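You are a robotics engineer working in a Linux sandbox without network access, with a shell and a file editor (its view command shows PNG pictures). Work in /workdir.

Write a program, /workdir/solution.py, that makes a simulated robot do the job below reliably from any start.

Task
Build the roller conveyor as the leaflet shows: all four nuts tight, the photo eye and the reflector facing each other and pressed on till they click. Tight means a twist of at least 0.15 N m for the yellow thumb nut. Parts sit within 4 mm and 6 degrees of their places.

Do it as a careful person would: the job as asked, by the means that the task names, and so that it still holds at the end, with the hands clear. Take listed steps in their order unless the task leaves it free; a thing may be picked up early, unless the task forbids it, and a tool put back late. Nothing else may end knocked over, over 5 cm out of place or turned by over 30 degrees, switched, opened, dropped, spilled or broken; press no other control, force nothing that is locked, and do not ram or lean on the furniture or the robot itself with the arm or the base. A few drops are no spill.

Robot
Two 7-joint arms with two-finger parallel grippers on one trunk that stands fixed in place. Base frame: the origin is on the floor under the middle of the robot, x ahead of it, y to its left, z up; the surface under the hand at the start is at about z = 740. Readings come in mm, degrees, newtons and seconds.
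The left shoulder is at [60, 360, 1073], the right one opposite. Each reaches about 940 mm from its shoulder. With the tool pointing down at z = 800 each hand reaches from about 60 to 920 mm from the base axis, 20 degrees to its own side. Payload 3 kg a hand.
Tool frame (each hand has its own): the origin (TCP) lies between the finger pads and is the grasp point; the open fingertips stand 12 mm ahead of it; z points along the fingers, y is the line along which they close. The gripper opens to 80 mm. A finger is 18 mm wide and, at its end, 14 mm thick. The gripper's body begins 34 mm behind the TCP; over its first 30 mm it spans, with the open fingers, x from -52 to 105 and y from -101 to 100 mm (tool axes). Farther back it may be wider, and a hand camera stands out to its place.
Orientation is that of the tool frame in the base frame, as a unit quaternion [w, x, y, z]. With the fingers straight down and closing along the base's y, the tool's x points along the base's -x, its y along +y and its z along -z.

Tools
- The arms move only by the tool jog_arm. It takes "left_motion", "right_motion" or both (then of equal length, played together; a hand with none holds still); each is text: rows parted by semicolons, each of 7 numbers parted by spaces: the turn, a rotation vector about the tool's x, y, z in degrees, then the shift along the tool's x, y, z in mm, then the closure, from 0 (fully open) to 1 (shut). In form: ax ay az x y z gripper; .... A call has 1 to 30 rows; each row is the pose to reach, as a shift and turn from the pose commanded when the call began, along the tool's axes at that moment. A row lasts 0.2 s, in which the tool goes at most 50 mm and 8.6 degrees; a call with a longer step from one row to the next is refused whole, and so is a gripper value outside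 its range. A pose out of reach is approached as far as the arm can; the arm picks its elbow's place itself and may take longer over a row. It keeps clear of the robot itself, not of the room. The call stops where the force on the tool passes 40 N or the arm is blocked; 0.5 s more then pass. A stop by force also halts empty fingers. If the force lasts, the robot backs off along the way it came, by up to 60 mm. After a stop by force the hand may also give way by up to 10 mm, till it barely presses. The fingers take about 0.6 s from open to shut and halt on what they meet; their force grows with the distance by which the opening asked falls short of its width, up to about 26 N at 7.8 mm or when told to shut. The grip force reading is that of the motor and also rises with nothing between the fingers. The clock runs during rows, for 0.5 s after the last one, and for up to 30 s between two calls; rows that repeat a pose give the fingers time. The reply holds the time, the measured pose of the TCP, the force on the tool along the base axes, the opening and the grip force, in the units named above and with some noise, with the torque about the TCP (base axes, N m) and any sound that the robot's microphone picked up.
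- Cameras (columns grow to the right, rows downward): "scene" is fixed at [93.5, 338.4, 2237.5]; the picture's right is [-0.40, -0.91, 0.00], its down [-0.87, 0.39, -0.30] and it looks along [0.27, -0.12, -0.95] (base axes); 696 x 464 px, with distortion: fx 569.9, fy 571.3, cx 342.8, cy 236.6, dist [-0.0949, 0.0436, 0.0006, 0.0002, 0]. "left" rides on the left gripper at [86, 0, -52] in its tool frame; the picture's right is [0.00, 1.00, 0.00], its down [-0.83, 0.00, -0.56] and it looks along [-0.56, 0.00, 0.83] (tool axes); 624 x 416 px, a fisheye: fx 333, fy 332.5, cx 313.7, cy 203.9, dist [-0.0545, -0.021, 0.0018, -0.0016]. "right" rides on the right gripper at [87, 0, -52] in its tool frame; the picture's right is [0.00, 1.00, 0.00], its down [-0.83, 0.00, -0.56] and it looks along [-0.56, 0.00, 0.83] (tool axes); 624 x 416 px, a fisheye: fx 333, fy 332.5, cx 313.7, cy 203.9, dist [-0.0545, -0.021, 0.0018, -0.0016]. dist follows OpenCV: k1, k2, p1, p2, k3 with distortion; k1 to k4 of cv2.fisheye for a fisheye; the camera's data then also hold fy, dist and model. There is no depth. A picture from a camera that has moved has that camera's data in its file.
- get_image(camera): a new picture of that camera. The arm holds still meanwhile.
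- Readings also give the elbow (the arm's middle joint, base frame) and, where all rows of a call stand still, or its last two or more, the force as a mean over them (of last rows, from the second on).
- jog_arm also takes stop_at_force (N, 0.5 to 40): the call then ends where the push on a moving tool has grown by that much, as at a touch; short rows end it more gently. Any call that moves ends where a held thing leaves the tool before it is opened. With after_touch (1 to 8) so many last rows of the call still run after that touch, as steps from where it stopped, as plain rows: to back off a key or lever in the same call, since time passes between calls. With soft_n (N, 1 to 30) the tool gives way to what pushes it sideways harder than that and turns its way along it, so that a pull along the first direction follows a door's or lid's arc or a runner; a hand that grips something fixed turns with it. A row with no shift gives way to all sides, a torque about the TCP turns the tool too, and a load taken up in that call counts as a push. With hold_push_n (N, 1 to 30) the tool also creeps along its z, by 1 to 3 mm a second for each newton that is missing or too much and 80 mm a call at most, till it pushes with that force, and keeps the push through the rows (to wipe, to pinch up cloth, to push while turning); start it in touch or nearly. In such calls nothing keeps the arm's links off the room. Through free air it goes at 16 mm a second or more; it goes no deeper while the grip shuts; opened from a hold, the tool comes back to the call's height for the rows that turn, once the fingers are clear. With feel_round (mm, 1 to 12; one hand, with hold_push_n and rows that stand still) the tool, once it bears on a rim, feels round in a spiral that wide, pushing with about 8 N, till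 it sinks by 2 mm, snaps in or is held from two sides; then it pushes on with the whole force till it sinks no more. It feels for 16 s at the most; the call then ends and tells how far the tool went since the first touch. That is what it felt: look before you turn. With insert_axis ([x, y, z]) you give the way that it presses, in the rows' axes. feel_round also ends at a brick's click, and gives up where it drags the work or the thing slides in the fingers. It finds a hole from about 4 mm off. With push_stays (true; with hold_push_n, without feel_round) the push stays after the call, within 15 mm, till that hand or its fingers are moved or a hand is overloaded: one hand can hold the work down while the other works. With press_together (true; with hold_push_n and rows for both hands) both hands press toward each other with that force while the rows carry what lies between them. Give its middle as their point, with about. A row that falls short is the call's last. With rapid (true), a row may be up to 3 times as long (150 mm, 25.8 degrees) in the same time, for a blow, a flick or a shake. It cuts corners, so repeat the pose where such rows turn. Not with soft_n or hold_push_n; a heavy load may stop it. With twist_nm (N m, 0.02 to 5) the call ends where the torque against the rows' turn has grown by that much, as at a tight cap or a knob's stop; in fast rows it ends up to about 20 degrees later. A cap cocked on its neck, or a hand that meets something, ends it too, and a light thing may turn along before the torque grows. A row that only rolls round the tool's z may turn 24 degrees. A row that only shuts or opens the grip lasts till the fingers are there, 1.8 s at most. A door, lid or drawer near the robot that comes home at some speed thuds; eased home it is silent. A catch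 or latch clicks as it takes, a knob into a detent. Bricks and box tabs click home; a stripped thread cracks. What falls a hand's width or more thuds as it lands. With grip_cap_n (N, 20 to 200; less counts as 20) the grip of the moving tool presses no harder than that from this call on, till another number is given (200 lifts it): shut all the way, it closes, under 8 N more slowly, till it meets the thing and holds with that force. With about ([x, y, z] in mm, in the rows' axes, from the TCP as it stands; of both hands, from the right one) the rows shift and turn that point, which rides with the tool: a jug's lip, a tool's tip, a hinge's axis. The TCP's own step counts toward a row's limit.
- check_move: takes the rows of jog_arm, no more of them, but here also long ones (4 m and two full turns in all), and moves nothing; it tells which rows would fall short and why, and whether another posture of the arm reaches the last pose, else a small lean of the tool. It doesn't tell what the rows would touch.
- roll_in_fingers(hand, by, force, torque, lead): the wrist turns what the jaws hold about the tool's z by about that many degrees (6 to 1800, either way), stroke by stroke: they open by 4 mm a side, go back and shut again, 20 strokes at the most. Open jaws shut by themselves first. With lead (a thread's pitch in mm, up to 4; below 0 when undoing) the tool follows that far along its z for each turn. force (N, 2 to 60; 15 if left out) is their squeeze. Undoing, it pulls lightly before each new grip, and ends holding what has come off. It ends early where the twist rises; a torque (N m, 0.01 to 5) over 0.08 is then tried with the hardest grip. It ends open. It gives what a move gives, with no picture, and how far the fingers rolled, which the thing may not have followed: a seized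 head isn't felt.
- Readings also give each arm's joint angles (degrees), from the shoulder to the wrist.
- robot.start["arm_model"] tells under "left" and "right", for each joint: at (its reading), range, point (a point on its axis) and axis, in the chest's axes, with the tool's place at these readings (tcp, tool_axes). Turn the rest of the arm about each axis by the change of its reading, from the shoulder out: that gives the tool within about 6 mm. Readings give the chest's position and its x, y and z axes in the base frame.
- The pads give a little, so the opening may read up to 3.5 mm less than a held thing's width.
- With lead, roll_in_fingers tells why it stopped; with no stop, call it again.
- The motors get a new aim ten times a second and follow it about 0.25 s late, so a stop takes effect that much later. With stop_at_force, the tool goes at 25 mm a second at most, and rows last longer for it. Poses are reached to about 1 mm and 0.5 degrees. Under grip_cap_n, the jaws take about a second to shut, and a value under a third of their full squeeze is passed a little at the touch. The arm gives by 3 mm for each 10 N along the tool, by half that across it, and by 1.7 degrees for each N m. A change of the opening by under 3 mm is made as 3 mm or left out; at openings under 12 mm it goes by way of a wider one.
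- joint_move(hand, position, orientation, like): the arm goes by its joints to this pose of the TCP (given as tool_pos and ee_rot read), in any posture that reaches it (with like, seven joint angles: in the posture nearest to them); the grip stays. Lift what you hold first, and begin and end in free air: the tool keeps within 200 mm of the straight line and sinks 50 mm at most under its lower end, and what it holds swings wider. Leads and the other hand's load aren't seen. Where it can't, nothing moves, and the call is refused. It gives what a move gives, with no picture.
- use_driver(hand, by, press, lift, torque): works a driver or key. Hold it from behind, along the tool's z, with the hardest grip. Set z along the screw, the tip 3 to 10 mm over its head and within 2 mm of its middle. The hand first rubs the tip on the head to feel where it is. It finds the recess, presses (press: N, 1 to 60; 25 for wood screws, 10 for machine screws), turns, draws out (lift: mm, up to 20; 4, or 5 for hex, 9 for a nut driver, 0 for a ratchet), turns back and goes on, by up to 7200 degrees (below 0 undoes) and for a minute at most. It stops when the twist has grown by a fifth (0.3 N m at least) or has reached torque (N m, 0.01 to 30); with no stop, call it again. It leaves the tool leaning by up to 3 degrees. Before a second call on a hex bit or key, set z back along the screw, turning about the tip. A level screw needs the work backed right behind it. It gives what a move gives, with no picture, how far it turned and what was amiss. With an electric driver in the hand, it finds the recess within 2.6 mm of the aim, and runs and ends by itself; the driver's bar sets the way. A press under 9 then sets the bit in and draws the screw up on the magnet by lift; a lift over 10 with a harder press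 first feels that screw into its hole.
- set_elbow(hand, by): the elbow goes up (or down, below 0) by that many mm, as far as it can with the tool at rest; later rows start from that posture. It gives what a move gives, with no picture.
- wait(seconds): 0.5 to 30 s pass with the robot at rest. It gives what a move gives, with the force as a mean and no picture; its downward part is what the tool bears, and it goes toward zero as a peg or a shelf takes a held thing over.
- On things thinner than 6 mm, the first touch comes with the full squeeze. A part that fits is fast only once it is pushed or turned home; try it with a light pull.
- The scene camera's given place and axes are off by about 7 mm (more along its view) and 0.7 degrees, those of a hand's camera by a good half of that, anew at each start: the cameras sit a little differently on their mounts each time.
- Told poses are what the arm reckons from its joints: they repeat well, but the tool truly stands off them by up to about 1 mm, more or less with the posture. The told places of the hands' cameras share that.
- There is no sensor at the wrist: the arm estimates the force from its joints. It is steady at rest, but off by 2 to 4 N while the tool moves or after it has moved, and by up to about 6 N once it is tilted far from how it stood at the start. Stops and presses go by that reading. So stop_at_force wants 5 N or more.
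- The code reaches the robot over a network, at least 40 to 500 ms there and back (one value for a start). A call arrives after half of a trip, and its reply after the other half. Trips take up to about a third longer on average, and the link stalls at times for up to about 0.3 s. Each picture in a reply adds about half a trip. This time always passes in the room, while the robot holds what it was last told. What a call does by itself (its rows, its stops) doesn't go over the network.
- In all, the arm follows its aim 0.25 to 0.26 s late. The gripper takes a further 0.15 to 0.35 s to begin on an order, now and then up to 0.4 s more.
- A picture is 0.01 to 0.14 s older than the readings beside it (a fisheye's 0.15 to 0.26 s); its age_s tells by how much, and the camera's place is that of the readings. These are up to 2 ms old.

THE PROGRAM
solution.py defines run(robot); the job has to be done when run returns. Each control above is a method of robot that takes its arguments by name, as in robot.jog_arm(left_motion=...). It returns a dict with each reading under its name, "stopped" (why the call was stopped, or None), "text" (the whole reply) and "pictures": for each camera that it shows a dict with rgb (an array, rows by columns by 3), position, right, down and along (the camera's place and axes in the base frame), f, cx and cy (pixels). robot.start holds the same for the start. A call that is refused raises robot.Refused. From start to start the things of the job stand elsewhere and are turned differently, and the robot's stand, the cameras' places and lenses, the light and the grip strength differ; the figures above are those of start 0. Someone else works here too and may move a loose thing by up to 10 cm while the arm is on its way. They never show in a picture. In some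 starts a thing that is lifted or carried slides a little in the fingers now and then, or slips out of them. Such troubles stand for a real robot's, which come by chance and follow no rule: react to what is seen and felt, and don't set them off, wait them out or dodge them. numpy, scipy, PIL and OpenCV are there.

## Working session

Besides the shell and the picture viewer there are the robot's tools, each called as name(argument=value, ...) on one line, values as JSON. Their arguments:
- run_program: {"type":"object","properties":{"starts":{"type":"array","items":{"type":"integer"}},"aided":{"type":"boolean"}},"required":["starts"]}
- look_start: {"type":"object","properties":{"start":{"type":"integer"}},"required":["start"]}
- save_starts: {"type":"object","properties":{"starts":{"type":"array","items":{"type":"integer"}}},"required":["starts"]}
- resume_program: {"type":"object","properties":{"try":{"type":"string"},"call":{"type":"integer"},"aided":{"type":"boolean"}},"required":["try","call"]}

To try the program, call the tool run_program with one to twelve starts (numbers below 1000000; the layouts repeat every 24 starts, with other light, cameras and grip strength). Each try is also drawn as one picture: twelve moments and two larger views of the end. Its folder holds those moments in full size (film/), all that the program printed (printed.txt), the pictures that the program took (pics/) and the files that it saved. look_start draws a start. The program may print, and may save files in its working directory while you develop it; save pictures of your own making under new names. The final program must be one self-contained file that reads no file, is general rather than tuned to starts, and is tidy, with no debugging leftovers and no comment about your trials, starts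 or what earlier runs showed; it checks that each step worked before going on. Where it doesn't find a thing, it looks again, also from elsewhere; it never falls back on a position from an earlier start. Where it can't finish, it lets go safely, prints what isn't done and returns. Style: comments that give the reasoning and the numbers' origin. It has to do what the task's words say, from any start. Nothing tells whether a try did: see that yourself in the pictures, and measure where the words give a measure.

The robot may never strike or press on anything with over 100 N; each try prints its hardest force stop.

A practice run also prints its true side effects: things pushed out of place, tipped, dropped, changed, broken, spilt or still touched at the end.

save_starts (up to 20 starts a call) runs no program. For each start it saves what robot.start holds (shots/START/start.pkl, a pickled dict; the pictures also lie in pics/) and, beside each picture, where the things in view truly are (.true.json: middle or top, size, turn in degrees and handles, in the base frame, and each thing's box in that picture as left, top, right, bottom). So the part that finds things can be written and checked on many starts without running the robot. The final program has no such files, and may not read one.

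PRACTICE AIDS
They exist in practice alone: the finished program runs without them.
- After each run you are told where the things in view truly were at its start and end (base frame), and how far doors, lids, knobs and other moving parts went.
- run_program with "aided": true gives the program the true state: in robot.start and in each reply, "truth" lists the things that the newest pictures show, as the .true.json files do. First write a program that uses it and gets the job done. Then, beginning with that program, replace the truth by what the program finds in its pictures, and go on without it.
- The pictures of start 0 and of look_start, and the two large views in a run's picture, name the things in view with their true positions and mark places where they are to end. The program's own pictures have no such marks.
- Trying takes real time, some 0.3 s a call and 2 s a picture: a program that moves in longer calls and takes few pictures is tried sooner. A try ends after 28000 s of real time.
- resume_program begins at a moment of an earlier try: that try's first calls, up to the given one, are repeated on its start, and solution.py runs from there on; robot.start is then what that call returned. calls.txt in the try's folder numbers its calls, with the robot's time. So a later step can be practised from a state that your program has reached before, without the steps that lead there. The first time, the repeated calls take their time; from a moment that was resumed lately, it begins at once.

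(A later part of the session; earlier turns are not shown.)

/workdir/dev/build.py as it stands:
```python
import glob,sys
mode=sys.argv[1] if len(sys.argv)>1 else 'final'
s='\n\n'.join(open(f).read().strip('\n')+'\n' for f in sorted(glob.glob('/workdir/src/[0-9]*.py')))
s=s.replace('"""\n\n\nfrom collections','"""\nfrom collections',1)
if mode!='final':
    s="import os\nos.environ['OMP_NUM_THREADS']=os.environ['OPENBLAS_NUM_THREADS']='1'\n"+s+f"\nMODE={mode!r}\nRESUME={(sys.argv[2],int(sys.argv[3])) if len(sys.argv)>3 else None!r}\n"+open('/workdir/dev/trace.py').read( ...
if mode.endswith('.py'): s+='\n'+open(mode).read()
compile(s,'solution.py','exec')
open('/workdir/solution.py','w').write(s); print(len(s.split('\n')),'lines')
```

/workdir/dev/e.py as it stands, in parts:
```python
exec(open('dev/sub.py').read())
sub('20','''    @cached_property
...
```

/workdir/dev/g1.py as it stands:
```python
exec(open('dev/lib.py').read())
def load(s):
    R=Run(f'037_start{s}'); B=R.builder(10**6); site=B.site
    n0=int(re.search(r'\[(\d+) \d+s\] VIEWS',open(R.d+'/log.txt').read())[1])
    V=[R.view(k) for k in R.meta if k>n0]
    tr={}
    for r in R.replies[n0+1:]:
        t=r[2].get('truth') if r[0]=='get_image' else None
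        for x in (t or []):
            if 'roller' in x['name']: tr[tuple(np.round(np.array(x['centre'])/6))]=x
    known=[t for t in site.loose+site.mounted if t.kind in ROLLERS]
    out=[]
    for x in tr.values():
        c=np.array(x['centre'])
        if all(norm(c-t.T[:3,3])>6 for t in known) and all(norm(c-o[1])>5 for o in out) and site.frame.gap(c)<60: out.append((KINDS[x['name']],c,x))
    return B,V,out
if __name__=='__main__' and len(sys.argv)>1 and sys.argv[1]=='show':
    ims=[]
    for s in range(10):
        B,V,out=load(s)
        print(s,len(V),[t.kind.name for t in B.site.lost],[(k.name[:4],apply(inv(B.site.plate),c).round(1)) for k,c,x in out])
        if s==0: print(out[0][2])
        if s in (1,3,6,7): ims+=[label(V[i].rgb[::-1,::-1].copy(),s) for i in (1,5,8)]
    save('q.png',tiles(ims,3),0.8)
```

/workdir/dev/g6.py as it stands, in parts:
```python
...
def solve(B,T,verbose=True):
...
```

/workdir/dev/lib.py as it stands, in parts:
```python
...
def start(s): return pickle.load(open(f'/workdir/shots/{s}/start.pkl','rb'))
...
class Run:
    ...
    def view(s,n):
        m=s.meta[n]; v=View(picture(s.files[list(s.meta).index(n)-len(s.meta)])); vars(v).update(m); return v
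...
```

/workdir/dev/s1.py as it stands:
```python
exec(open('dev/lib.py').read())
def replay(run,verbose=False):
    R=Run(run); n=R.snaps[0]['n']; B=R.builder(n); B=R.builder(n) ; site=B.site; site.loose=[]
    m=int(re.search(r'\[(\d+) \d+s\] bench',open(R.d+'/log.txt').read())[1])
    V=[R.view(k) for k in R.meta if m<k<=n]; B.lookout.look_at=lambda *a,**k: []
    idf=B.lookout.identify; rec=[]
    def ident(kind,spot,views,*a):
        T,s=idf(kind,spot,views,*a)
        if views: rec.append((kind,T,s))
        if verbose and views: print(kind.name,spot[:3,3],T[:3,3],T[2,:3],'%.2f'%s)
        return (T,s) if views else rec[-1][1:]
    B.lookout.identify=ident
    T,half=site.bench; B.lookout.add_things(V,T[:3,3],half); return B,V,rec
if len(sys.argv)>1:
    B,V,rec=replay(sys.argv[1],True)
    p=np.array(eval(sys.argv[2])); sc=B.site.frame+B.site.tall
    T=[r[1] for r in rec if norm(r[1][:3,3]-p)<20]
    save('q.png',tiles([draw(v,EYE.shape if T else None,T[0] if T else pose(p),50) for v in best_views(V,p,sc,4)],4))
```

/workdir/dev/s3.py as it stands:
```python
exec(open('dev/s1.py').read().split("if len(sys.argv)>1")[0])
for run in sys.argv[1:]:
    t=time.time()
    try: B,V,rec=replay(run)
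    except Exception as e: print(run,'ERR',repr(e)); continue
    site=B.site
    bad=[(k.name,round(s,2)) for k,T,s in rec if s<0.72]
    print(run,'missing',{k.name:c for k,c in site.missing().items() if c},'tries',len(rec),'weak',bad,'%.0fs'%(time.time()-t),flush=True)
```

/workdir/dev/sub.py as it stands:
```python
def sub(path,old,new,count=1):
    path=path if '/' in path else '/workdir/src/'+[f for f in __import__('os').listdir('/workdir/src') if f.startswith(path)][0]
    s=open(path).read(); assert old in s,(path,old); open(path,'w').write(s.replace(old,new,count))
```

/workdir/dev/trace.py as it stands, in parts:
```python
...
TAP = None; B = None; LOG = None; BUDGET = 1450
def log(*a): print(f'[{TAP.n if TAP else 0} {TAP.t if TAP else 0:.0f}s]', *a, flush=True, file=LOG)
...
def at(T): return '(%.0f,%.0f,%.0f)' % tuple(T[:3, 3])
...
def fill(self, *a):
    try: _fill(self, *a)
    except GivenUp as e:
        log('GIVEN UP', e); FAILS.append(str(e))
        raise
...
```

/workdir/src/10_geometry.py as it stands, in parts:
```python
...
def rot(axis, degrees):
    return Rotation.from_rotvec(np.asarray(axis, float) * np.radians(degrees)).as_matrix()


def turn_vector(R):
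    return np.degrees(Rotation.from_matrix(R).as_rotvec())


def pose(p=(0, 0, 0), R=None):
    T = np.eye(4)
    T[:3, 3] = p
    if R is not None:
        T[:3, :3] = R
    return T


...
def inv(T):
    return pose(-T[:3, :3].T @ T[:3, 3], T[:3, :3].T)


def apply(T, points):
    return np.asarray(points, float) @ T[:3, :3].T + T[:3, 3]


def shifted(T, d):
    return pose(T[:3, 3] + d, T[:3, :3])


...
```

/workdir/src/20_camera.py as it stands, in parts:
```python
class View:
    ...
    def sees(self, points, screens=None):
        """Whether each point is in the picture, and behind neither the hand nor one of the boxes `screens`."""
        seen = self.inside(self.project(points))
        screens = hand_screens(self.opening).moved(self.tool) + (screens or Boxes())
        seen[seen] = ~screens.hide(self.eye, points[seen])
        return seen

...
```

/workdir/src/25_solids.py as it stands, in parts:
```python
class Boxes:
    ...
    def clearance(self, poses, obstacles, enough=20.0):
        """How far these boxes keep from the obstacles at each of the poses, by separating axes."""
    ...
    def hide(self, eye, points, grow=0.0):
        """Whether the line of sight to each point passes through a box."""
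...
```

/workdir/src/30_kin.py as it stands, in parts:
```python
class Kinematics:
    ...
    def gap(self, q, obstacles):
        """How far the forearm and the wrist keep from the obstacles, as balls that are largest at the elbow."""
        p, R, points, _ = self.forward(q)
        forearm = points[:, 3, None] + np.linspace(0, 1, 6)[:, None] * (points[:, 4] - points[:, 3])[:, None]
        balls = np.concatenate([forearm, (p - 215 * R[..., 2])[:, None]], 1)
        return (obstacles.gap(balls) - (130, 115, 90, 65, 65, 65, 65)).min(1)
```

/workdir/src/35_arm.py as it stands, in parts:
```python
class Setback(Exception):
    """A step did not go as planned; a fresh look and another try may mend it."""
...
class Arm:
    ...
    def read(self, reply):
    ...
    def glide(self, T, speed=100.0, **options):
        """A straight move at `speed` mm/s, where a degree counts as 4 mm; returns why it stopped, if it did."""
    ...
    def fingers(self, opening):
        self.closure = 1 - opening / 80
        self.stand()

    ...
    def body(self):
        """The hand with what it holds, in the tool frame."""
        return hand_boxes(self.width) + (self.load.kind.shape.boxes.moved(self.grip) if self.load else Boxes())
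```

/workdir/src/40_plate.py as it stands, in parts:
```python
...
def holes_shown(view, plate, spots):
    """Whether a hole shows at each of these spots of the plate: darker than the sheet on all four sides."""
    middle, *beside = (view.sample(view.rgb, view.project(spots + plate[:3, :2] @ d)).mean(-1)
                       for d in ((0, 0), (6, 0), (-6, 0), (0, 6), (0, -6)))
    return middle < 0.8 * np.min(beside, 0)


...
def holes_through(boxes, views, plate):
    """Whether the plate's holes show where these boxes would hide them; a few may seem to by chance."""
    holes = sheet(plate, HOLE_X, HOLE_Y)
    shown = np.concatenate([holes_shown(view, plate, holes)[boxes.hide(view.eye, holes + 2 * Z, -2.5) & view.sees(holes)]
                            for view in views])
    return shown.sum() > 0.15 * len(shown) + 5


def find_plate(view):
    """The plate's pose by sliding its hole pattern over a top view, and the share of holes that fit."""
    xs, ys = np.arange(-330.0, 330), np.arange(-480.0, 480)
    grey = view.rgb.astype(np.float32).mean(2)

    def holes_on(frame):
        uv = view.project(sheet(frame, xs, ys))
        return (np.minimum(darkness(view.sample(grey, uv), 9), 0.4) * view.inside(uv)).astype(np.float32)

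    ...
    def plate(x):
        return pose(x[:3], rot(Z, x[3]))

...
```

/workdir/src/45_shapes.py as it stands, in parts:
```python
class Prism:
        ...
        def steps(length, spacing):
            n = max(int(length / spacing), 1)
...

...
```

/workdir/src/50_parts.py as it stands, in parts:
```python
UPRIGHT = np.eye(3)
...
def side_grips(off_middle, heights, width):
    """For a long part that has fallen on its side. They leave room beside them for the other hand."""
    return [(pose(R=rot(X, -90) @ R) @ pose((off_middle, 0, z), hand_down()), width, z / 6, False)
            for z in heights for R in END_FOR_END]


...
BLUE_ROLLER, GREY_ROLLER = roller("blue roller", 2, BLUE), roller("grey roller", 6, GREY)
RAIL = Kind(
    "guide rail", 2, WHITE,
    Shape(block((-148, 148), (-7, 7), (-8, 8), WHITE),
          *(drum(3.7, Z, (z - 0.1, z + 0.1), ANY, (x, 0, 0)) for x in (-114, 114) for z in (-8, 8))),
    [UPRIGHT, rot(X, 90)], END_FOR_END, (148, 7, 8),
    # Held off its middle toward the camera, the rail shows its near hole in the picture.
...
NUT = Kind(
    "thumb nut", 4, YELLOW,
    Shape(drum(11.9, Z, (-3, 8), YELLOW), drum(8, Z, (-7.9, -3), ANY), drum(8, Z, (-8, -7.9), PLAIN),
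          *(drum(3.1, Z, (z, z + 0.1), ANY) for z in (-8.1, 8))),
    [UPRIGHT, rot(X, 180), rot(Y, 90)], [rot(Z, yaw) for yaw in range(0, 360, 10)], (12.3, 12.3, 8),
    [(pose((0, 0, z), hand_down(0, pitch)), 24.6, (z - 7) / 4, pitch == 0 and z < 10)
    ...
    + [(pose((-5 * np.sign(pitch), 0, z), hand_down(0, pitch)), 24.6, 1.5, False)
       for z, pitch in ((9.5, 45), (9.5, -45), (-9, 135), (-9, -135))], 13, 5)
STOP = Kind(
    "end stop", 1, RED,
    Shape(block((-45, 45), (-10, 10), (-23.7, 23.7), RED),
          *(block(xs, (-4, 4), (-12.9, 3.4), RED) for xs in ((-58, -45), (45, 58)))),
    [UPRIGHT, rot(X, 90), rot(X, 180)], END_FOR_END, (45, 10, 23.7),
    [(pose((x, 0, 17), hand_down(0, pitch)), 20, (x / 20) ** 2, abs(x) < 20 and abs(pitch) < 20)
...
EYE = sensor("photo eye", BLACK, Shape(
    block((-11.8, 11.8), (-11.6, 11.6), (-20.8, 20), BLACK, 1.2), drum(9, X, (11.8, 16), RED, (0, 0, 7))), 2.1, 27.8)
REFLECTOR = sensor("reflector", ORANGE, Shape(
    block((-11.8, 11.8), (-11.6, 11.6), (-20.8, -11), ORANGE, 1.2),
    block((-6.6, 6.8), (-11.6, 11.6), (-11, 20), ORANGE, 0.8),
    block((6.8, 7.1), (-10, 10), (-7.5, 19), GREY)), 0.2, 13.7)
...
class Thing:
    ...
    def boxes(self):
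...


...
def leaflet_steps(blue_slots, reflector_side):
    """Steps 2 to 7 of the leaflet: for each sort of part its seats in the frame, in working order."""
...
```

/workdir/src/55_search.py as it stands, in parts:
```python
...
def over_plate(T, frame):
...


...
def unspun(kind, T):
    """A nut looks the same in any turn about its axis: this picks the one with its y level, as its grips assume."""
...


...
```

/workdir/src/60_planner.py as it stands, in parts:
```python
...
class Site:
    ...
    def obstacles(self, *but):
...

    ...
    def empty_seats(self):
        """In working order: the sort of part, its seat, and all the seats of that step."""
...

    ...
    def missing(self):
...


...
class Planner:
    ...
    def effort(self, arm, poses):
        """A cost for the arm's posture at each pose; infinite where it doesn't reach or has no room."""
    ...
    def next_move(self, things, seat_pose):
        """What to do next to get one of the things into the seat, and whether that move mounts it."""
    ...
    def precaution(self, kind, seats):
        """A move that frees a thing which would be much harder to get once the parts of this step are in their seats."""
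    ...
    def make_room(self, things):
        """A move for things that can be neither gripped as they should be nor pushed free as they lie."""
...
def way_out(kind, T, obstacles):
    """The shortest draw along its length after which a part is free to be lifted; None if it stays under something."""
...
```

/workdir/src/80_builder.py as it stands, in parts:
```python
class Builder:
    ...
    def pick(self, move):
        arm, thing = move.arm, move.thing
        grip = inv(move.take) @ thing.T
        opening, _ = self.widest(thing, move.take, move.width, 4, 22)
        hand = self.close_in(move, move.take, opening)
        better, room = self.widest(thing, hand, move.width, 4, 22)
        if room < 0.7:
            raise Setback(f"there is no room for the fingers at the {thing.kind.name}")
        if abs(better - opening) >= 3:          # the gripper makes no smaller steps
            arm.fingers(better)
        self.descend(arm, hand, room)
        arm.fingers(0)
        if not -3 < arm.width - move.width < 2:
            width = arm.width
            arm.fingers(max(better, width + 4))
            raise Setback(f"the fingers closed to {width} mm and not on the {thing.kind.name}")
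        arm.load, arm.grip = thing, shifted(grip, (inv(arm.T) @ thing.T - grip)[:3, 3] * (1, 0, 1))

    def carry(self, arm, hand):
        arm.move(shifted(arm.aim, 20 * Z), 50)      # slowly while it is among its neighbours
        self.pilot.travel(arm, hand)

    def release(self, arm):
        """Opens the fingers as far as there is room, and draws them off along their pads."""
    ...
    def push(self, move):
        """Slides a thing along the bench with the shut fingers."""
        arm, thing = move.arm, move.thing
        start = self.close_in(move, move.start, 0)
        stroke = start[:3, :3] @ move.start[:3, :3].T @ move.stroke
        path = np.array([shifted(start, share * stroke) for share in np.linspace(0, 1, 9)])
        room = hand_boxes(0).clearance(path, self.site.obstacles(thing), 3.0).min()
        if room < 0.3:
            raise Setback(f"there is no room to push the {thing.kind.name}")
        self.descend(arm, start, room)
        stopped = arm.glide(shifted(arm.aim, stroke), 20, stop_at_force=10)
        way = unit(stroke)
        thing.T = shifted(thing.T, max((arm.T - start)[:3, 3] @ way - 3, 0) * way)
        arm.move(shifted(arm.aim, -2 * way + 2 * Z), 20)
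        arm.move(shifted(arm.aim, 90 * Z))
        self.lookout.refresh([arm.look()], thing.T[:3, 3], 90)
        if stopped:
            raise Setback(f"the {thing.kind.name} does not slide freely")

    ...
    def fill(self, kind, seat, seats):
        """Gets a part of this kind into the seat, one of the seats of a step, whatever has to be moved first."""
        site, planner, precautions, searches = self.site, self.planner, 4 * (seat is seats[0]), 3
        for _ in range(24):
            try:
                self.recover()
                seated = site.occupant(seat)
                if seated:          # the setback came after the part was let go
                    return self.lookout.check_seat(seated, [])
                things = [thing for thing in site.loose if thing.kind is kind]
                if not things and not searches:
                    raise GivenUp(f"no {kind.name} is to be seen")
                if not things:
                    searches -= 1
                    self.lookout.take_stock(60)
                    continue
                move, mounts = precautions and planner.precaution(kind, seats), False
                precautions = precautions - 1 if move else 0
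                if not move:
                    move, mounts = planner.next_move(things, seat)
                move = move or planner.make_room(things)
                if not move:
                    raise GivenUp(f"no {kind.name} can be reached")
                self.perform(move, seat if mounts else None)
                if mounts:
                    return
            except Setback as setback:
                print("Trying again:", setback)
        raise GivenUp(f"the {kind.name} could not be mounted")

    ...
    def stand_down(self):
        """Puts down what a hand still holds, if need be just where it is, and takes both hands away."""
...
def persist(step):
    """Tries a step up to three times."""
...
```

```bash
cd /workdir && export OMP_NUM_THREADS=1; cat > dev/g7.py <<'E'
exec(open('dev/g6.py').read().split("if __name__=='__main__':\n  for")[0])
B,V,out=load(int(sys.argv[1])); site=B.site; site.steps=leaflet_steps([5,7],1); site.loose=[]
seats=[(k,s) for k,ss in site.steps[:2] for s in ss]
dice=np.random.default_rng(int(sys.argv[1])); n=0
cases=[(-47,35,-66,4),(2,56,-51,4),(-35,-58,-36,0),(56,-83,75,0),(60,102,-55,4),(-56,-40,61,0)] if sys.argv[2]=='k' else []
while len(cases)<int(sys.argv[3]):
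    c=dice.uniform(-65,65),dice.uniform(-165,165),dice.uniform(-90,90),int(dice.integers(0,8))
    if GREY_ROLLER.shape.boxes.clearance((site.plate@pose((c[0],c[1],12.7),rot(Z,c[2])))[None],site.frame)[0]>0: cases.append(c)
for x,y,yaw,m in cases:
    site.mounted=[Thing(k,site.plate@s) for k,s in seats[:m]]
    n+=solve(B,site.plate@pose((x,y,12.7),rot(Z,yaw)))
print(n,'of',len(cases))
E
(timeout 560 python dev/g7.py 1 k 12 > /tmp/a.txt 2>&1 &  timeout 560 python dev/g7.py 2 r 16 > /tmp/b.txt 2>&1; wait); cat /tmp/a.txt /tmp/b.txt
```

```text
FAIL (-47,35) yaw -66 mounted 4  1s
FAIL (2,56) yaw -51 mounted 4  10s
FAIL (-35,-58) yaw -36 mounted 0  18s
FAIL (56,-83) yaw 75 mounted 0  0s
FAIL (60,102) yaw -55 mounted 4  2s
FAIL (-56,-40) yaw 61 mounted 0  1s
OK   (2,149) yaw -64 mounted 6 drag>(-14,181)c4 mount draw 0 c2 3s
FAIL (-24,-25) yaw 59 mounted 7  1s
FAIL (-12,16) yaw -85 mounted 6  1s
FAIL (5,-56) yaw 52 mounted 6  1s
FAIL (-26,-15) yaw -66 mounted 3  0s
FAIL (-39,-78) yaw 45 mounted 3  1s
1 of 12
FAIL (-31,-66) yaw 56 mounted 3  1s
OK   (13,75) yaw -56 mounted 0 push>(33,89)c13 drag>(20,109)c10 push>(30,115)c7 drag>(-15,182)c6 mount draw 0 c2 17s
FAIL (-58,-74) yaw 28 mounted 2  2s
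FAIL (-10,44) yaw 84 mounted 6  1s
FAIL (-14,-103) yaw -28 mounted 5  1s
FAIL (1,129) yaw 49 mounted 7  2s
FAIL (23,115) yaw 26 mounted 7  1s
OK   (-8,129) yaw 20 mounted 6 push>(-12,141)c15 drag>(-23,136)c11 push>(-57,124)c13 aside draw 66 c4 10s
FAIL (3,-94) yaw -72 mounted 2  1s
OK   (-60,67) yaw -8 mounted 2 aside draw 66 c4 1s
OK   (12,88) yaw -17 mounted 2 drag>(-23,98)c8 drag>(-57,108)c10 aside draw 66 c4 10s
OK   (-43,-105) yaw 19 mounted 1 drag>(-54,-109)c11 aside draw 66 c4 2s
OK   (-6,-4) yaw 22 mounted 0 drag>(-18,-8)c13 push>(-9,-31)c11 push>(-4,-42)c8 drag>(-51,-60)c7 push>(-73,-69)c4 mount draw 51 c2 55s
OK   (1,144) yaw 45 mounted 0 drag>(17,161)c9 drag>(34,178)c5 mount draw 0 c2 4s
FAIL (15,2) yaw 84 mounted 4  12s
OK   (-36,62) yaw 10 mounted 0 push>(-71,56)c6 mount draw 51 c4 1s
8 of 16
```

```bash
cd /workdir && export OMP_NUM_THREADS=1; python - <<'E'
exec(open('dev/sub.py').read())
sub('80','''        arm.load, arm.grip = thing, shifted(grip, (inv(arm.T) @ thing.T - grip)[:3, 3] * (1, 0, 1))
''','''        arm.load, arm.grip = thing, shifted(grip, (inv(arm.T) @ thing.T - grip)[:3, 3] * (1, 0, 1))
        draw = way_out(thing.kind, thing.T, self.site.obstacles(thing))
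        if draw is None or draw.any() and arm.glide(shifted(arm.aim, draw + Z), 30, stop_at_force=15):
            self.release(arm)
            raise Setback(f"the {thing.kind.name} is caught under something")
''')
sub('80','''        stopped = arm.glide(shifted(arm.aim, stroke), 20, stop_at_force=10)
''','''        drags = thing.boxes().gap(apply(start, 12 * Z)) < 1     # the fingertips stand on its top
        if drags:
            arm.move(shifted(arm.aim, -2.3 * Z), 10)            # which presses with about 7 N
        stopped = arm.glide(shifted(arm.aim, stroke), 20, stop_at_force=15 if drags else 10)
''')
sub('80','"""Slides a thing along the bench with the shut fingers."""','"""Slides a thing along with the shut fingers."""')
sub('80','''                things = [thing for thing in site.loose if thing.kind is kind]
''','''                # What has fallen onto the frame comes first: it is in the way, and would soon be covered.
                strays = [thing for thing in site.loose if over_plate(thing.T, site.frame)]
                things = [t for t in strays if t.kind is kind] or [t for t in site.loose if t.kind is kind]
''')
sub('80','''                move, mounts = precautions and planner.precaution(kind, seats), False
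                precautions = precautions - 1 if move else 0
''','''                move, mounts = precautions and planner.precaution(kind, seats), False
                precautions = precautions - 1 if move else 0
                move = move or planner.make_room([t for t in strays if t.kind is not kind])
''')
sub('50','''       for z, pitch in ((9.5, 45), (9.5, -45), (-9, 135), (-9, -135))], 13, 5)''','''       for z, pitch in ((9.5, 45), (9.5, -45), (-9, 135), (-9, -135))]
    + side_grips(0, (13, 17), 16), 13, 5)''')
sub('50','"""For a long part that has fallen on its side. They leave room beside them for the other hand."""','"""For a part that has fallen on its side. Off the middle, they leave room beside them for the other hand."""')
E
cat > dev/g8.py <<'E'
exec(open('dev/g1.py').read().split("if __name__")[0])
B,V,out=load(1); site=B.site; site.steps=leaflet_steps([5,7],1); site.loose=[]; P=B.planner
site.mounted=[Thing(k,site.plate@s) for k,ss in site.steps[:3] for s in ss]
seat=site.empty_seats()[0][1]
dice=np.random.default_rng(0)
for name,R,z in (('rim x',rot(Y,90),64.5),('flat',UPRIGHT,67),('back',rot(X,180),67),('rim y',rot(X,90),66),('tilt',rot(X,45),64)):
    for x in (0,15,30):
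        t=Thing(NUT,unspun(NUT,site.plate@pose((x,17,z),R))); site.loose=[t]; t0=time.time()
        m,mounts=P.next_move([t],seat); m=m or P.make_room([t])
        print(name,x,type(m).__name__,mounts,m and round(m.cost,1),getattr(m,'width',None),'%.0fs'%(time.time()-t0))
for name,R,z in (('rim x',rot(Y,90),13.6),('flat',UPRIGHT,9.7),('back',rot(X,180),9.7)):
    for x,y in ((85,60),(72,60),(0,170),(0,145),(0,-150),(20,-135)):
        t=Thing(NUT,unspun(NUT,site.plate@pose((x,y,z),R))); site.loose=[t]; t0=time.time()
        m,mounts=P.next_move([t],seat); m=m or P.make_room([t])
        print('plate',name,x,y,type(m).__name__,mounts,m and round(m.cost,1),getattr(m,'width',None),'%.0fs'%(time.time()-t0))
E
(timeout 560 python dev/g8.py > /tmp/a.txt 2>&1 &  timeout 560 python dev/p1.py a > /tmp/b.txt 2>&1; wait); cat /tmp/a.txt /tmp/b.txt
```

```text
rim x 0 Carry False 10.7 16.0 7s
rim x 15 Carry False 10.8 16.0 6s
rim x 30 NoneType False None None 0s
flat 0 Carry True 1.6 24.6 0s
flat 15 Carry True 2.0 24.6 0s
flat 30 Carry True 2.0 24.6 0s
back 0 Carry False 14.8 24.6 4s
back 15 Push False 10.7 None 1s
back 30 NoneType False None None 0s
rim y 0 Carry False 10.4 16.0 7s
rim y 15 Carry False 10.4 16.0 7s
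rim y 30 Carry False 10.4 16.0 7s
tilt 0 NoneType False None None 2s
tilt 15 NoneType False None None 1s
tilt 30 NoneType False None None 1s
plate rim x 85 60 Push False 10.4 None 2s
plate rim x 72 60 NoneType False None None 2s
plate rim x 0 170 Carry False 13.0 16.0 9s
plate rim x 0 145 NoneType False None None 1s
plate rim x 0 -150 Carry False 12.3 16.0 8s
plate rim x 20 -135 NoneType False None None 1s
plate flat 85 60 Carry False 4.0 24.6 1s
plate flat 72 60 NoneType False None None 4s
plate flat 0 170 Push False 14.3 None 4s
plate flat 0 145 NoneType False None None 1s
plate flat 0 -150 NoneType False None None 2s
plate flat 20 -135 NoneType False None None 3s
plate back 85 60 Push False 12.3 None 1s
plate back 72 60 NoneType False None None 2s
plate back 0 170 Carry False 13.6 24.6 4s
plate back 0 145 NoneType False None None 1s
plate back 0 -150 NoneType False None None 1s
plate back 20 -135 NoneType False None None 1s
0 22s 2 [] 
2 18s 3 [] 
4 20s 5 [] 
6 25s 5 [] 
8 29s 5 [] 
10 30s 5 [] 
12 64s 7 [] 
14 21s 2 [] 
16 33s 4 [] 
18 18s 1 [] 
20 13s 2 [] 
22 25s 5 [] 
```

```bash
cd /workdir && export OMP_NUM_THREADS=1; cat > dev/stress2.py <<'E'
BUDGET = 2000
def experiment(B):
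    dice = np.random.default_rng(int(abs(TAP.start['left_tool_pos'][0] * 1000 + TAP.start['right_tool_pos'][1] * 77)) + 5)
    site = B.site
    n = int(dice.integers(0, 8))
    plan = {(BLUE_ROLLER, n + 1) if n < 2 else (GREY_ROLLER, n - 1), (NUT, int(dice.integers(1, 5))), [(RAIL, 1), (RAIL, 2), (STOP, 1), (EYE, 1), (REFLECTOR, 1)][dice.integers(5)]}
    counts, offer = Counter(), B.offer
    def dropping(arm, target):
        kind = arm.load.kind; counts[kind] += 1
        if (kind, counts[kind]) not in plan: return offer(arm, target)
        hand = target @ inv(arm.grip); first = arm.T.copy(); turn = turn_vector(hand[:3, :3] @ first[:3, :3].T)
        for _ in range(400):
            share = dice.uniform(0.0, 1.0); p = first[:3, 3] + share * (hand - first)[:3, 3] + dice.normal(0, 8, 3)
            if (np.abs(apply(inv(site.plate), p))[:2] > (95, 178)).any(): continue
            R = rot(X, dice.uniform(-8, 8)) @ rot(Y, dice.uniform(-8, 8)) @ rot(turn, share) @ first[:3, :3]
            poses = np.array([pose((*p[:2], z), R) for z in range(860, 981, 20)])
            ok = (arm.body().clearance(poses, site.obstacles(arm.load)) > 19) & (B.planner.effort(arm, poses) < 4)
            if ok.any(): break
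        else: return offer(arm, target)
        B.carry(arm, poses[ok.argmax()])
        log('DROP', kind.name, at(arm.T), 'plate', apply(inv(site.plate), arm.T[:3, 3]))
        arm.fingers(arm.width + 25); arm.fingers(0)
        raise Setback('dropped on purpose')
    B.offer = dropping
    persist(B.lookout.take_bearings); persist(B.lookout.take_stock)
    failed = set()
    for task in B.site.empty_seats():
        if task[0] is NUT and sum(t.kind is RAIL for t in B.site.mounted) < 2: continue
        try: B.fill(*task)
        except GivenUp:
            # hide the hopeless one from the choice, but keep it as an obstacle
            for t in [t for t in site.loose if over_plate(t.T, site.frame)]:
                site.loose.remove(t); site.mounted.append(t); log('LEFT', t.kind.name, apply(inv(site.plate), t.T[:3, 3]), t.T[2, :3])
            failed.add(task[0])
            if site.missing()[task[0]]:
                site.lost = []; site.mounted.append(Thing(task[0], pose((0, 2000, 0))))
            def_fill = B.lookout.take_stock; B.lookout.take_stock = lambda *a: None
    B.stand_down()
E
python dev/build.py dev/stress2.py && cp -r src src_bak_2230
```

```text
2452 lines
```

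```bash
cd /workdir && export OMP_NUM_THREADS=1; (timeout 570 python dev/s3.py 036_start120 036_start121 036_start122 036_start123 036_start124 035_start110 035_start111 > /tmp/a.txt 2>&1 &  timeout 570 python dev/s3.py 036_start125 036_start126 036_start127 036_start128 036_start136 035_start112 035_start113 > /tmp/b.txt 2>&1; wait); cat /tmp/a.txt /tmp/b.txt | sed 's/np.float64//g'
```

```text
036_start120 missing {} tries 19 weak [] 12s
036_start121 missing {} tries 19 weak [] 12s
036_start122 ERR ValueError('need at least one array to concatenate')
036_start123 ERR ValueError('need at least one array to concatenate')
036_start124 ERR ValueError('need at least one array to concatenate')
035_start110 ERR ValueError('need at least one array to concatenate')
035_start111 ERR ValueError('need at least one array to concatenate')
036_start125 missing {} tries 19 weak [] 13s
036_start126 ERR ValueError('need at least one array to concatenate')
036_start127 ERR ValueError('need at least one array to concatenate')
036_start128 missing {} tries 19 weak [] 12s
036_start136 missing {} tries 19 weak [] 12s
035_start112 ERR ValueError('need at least one array to concatenate')
035_start113 ERR ValueError('need at least one array to concatenate')
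```

```bash
cd /workdir && export OMP_NUM_THREADS=1; python - <<'E'
exec(open('dev/sub.py').read())
s=open('src/40_plate.py').read()
a=s.index('    shown = np.concatenate([holes_shown'); b=s.index('def find_plate')
sub('40',s[a:b],'''    shown = [holes_shown(view, plate, holes)[boxes.hide(view.eye, holes + 2 * Z, -2.5) & view.sees(holes)] for view in views]
    return sum(map(np.sum, shown)) > 0.15 * sum(map(len, shown)) + 5


''')
E
cat dev/s1.py | head -30; (timeout 570 python dev/s3.py 036_start122 036_start123 036_start124 035_start110 035_start111 035_start114 035_start115 035_start116 034_start106 034_start107 034_start64 > /tmp/a.txt 2>&1 &  timeout 570 python dev/s3.py 036_start126 036_start127 035_start112 035_start113 035_start117 035_start118 035_start119 034_start96 034_start99 > /tmp/b.txt 2>&1; wait); cat /tmp/a.txt /tmp/b.txt | sed 's/np.float64//g'
```

```text
exec(open('dev/lib.py').read())
def replay(run,verbose=False):
    R=Run(run); n=R.snaps[0]['n']; B=R.builder(n); B=R.builder(n) ; site=B.site; site.loose=[]
    m=int(re.search(r'\[(\d+) \d+s\] bench',open(R.d+'/log.txt').read())[1])
    V=[R.view(k) for k in R.meta if m<k<=n]; B.lookout.look_at=lambda *a,**k: []
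    idf=B.lookout.identify; rec=[]
    def ident(kind,spot,views,*a):
        T,s=idf(kind,spot,views,*a)
        if views: rec.append((kind,T,s))
        if verbose and views: print(kind.name,spot[:3,3],T[:3,3],T[2,:3],'%.2f'%s)
        return (T,s) if views else rec[-1][1:]
    B.lookout.identify=ident
    T,half=site.bench; B.lookout.add_things(V,T[:3,3],half); return B,V,rec
if len(sys.argv)>1:
    B,V,rec=replay(sys.argv[1],True)
    p=np.array(eval(sys.argv[2])); sc=B.site.frame+B.site.tall
    T=[r[1] for r in rec if norm(r[1][:3,3]-p)<20]
    save('q.png',tiles([draw(v,EYE.shape if T else None,T[0] if T else pose(p),50) for v in best_views(V,p,sc,4)],4))
036_start122 missing {'reflector': 1} tries 19 weak [('reflector', (0.66))] 13s
036_start123 missing {} tries 19 weak [('blue roller', (0.72))] 12s
036_start124 missing {} tries 19 weak [('grey roller', (0.71))] 12s
035_start110 missing {'grey roller': 1} tries 20 weak [('grey roller', (0.69)), ('grey roller', (0.37))] 11s
035_start111 missing {'grey roller': 1} tries 19 weak [('grey roller', (0.68))] 12s
035_start114 missing {'grey roller': 1} tries 19 weak [('grey roller', (0.67))] 12s
035_start115 missing {} tries 19 weak [] 13s
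035_start116 missing {} tries 19 weak [] 12s
034_start106 missing {} tries 19 weak [] 12s
034_start107 missing {} tries 19 weak [('grey roller', (0.7))] 13s
034_start64 missing {'photo eye': 1} tries 19 weak [('photo eye', (0.65))] 12s
036_start126 missing {'reflector': 1, 'grey roller': 1} tries 19 weak [('reflector', (0.63)), ('grey roller', (0.67)), ('grey roller', (0.71))] 13s
036_start127 missing {} tries 19 weak [('photo eye', (0.72))] 12s
035_start112 missing {'photo eye': 1} tries 19 weak [('photo eye', (0.61))] 12s
035_start113 missing {} tries 19 weak [('grey roller', (0.71))] 12s
035_start117 missing {'grey roller': 1} tries 21 weak [('grey roller', (0.66)), ('grey roller', (0.61)), ('grey roller', (0.48))] 13s
035_start118 missing {} tries 19 weak [] 12s
035_start119 missing {} tries 19 weak [] 13s
034_start96 missing {} tries 19 weak [] 13s
034_start99 missing {} tries 19 weak [('guide rail', (0.72)), ('blue roller', (0.72))] 13s
```

```bash
cd /workdir && python dev/build.py dev/stress2.py && cp -r src/* src_bak_2230/ && df -h /workdir | tail -1
```

```text
2451 lines
/dev/vda        252G  8.1G   74G  10% /
```

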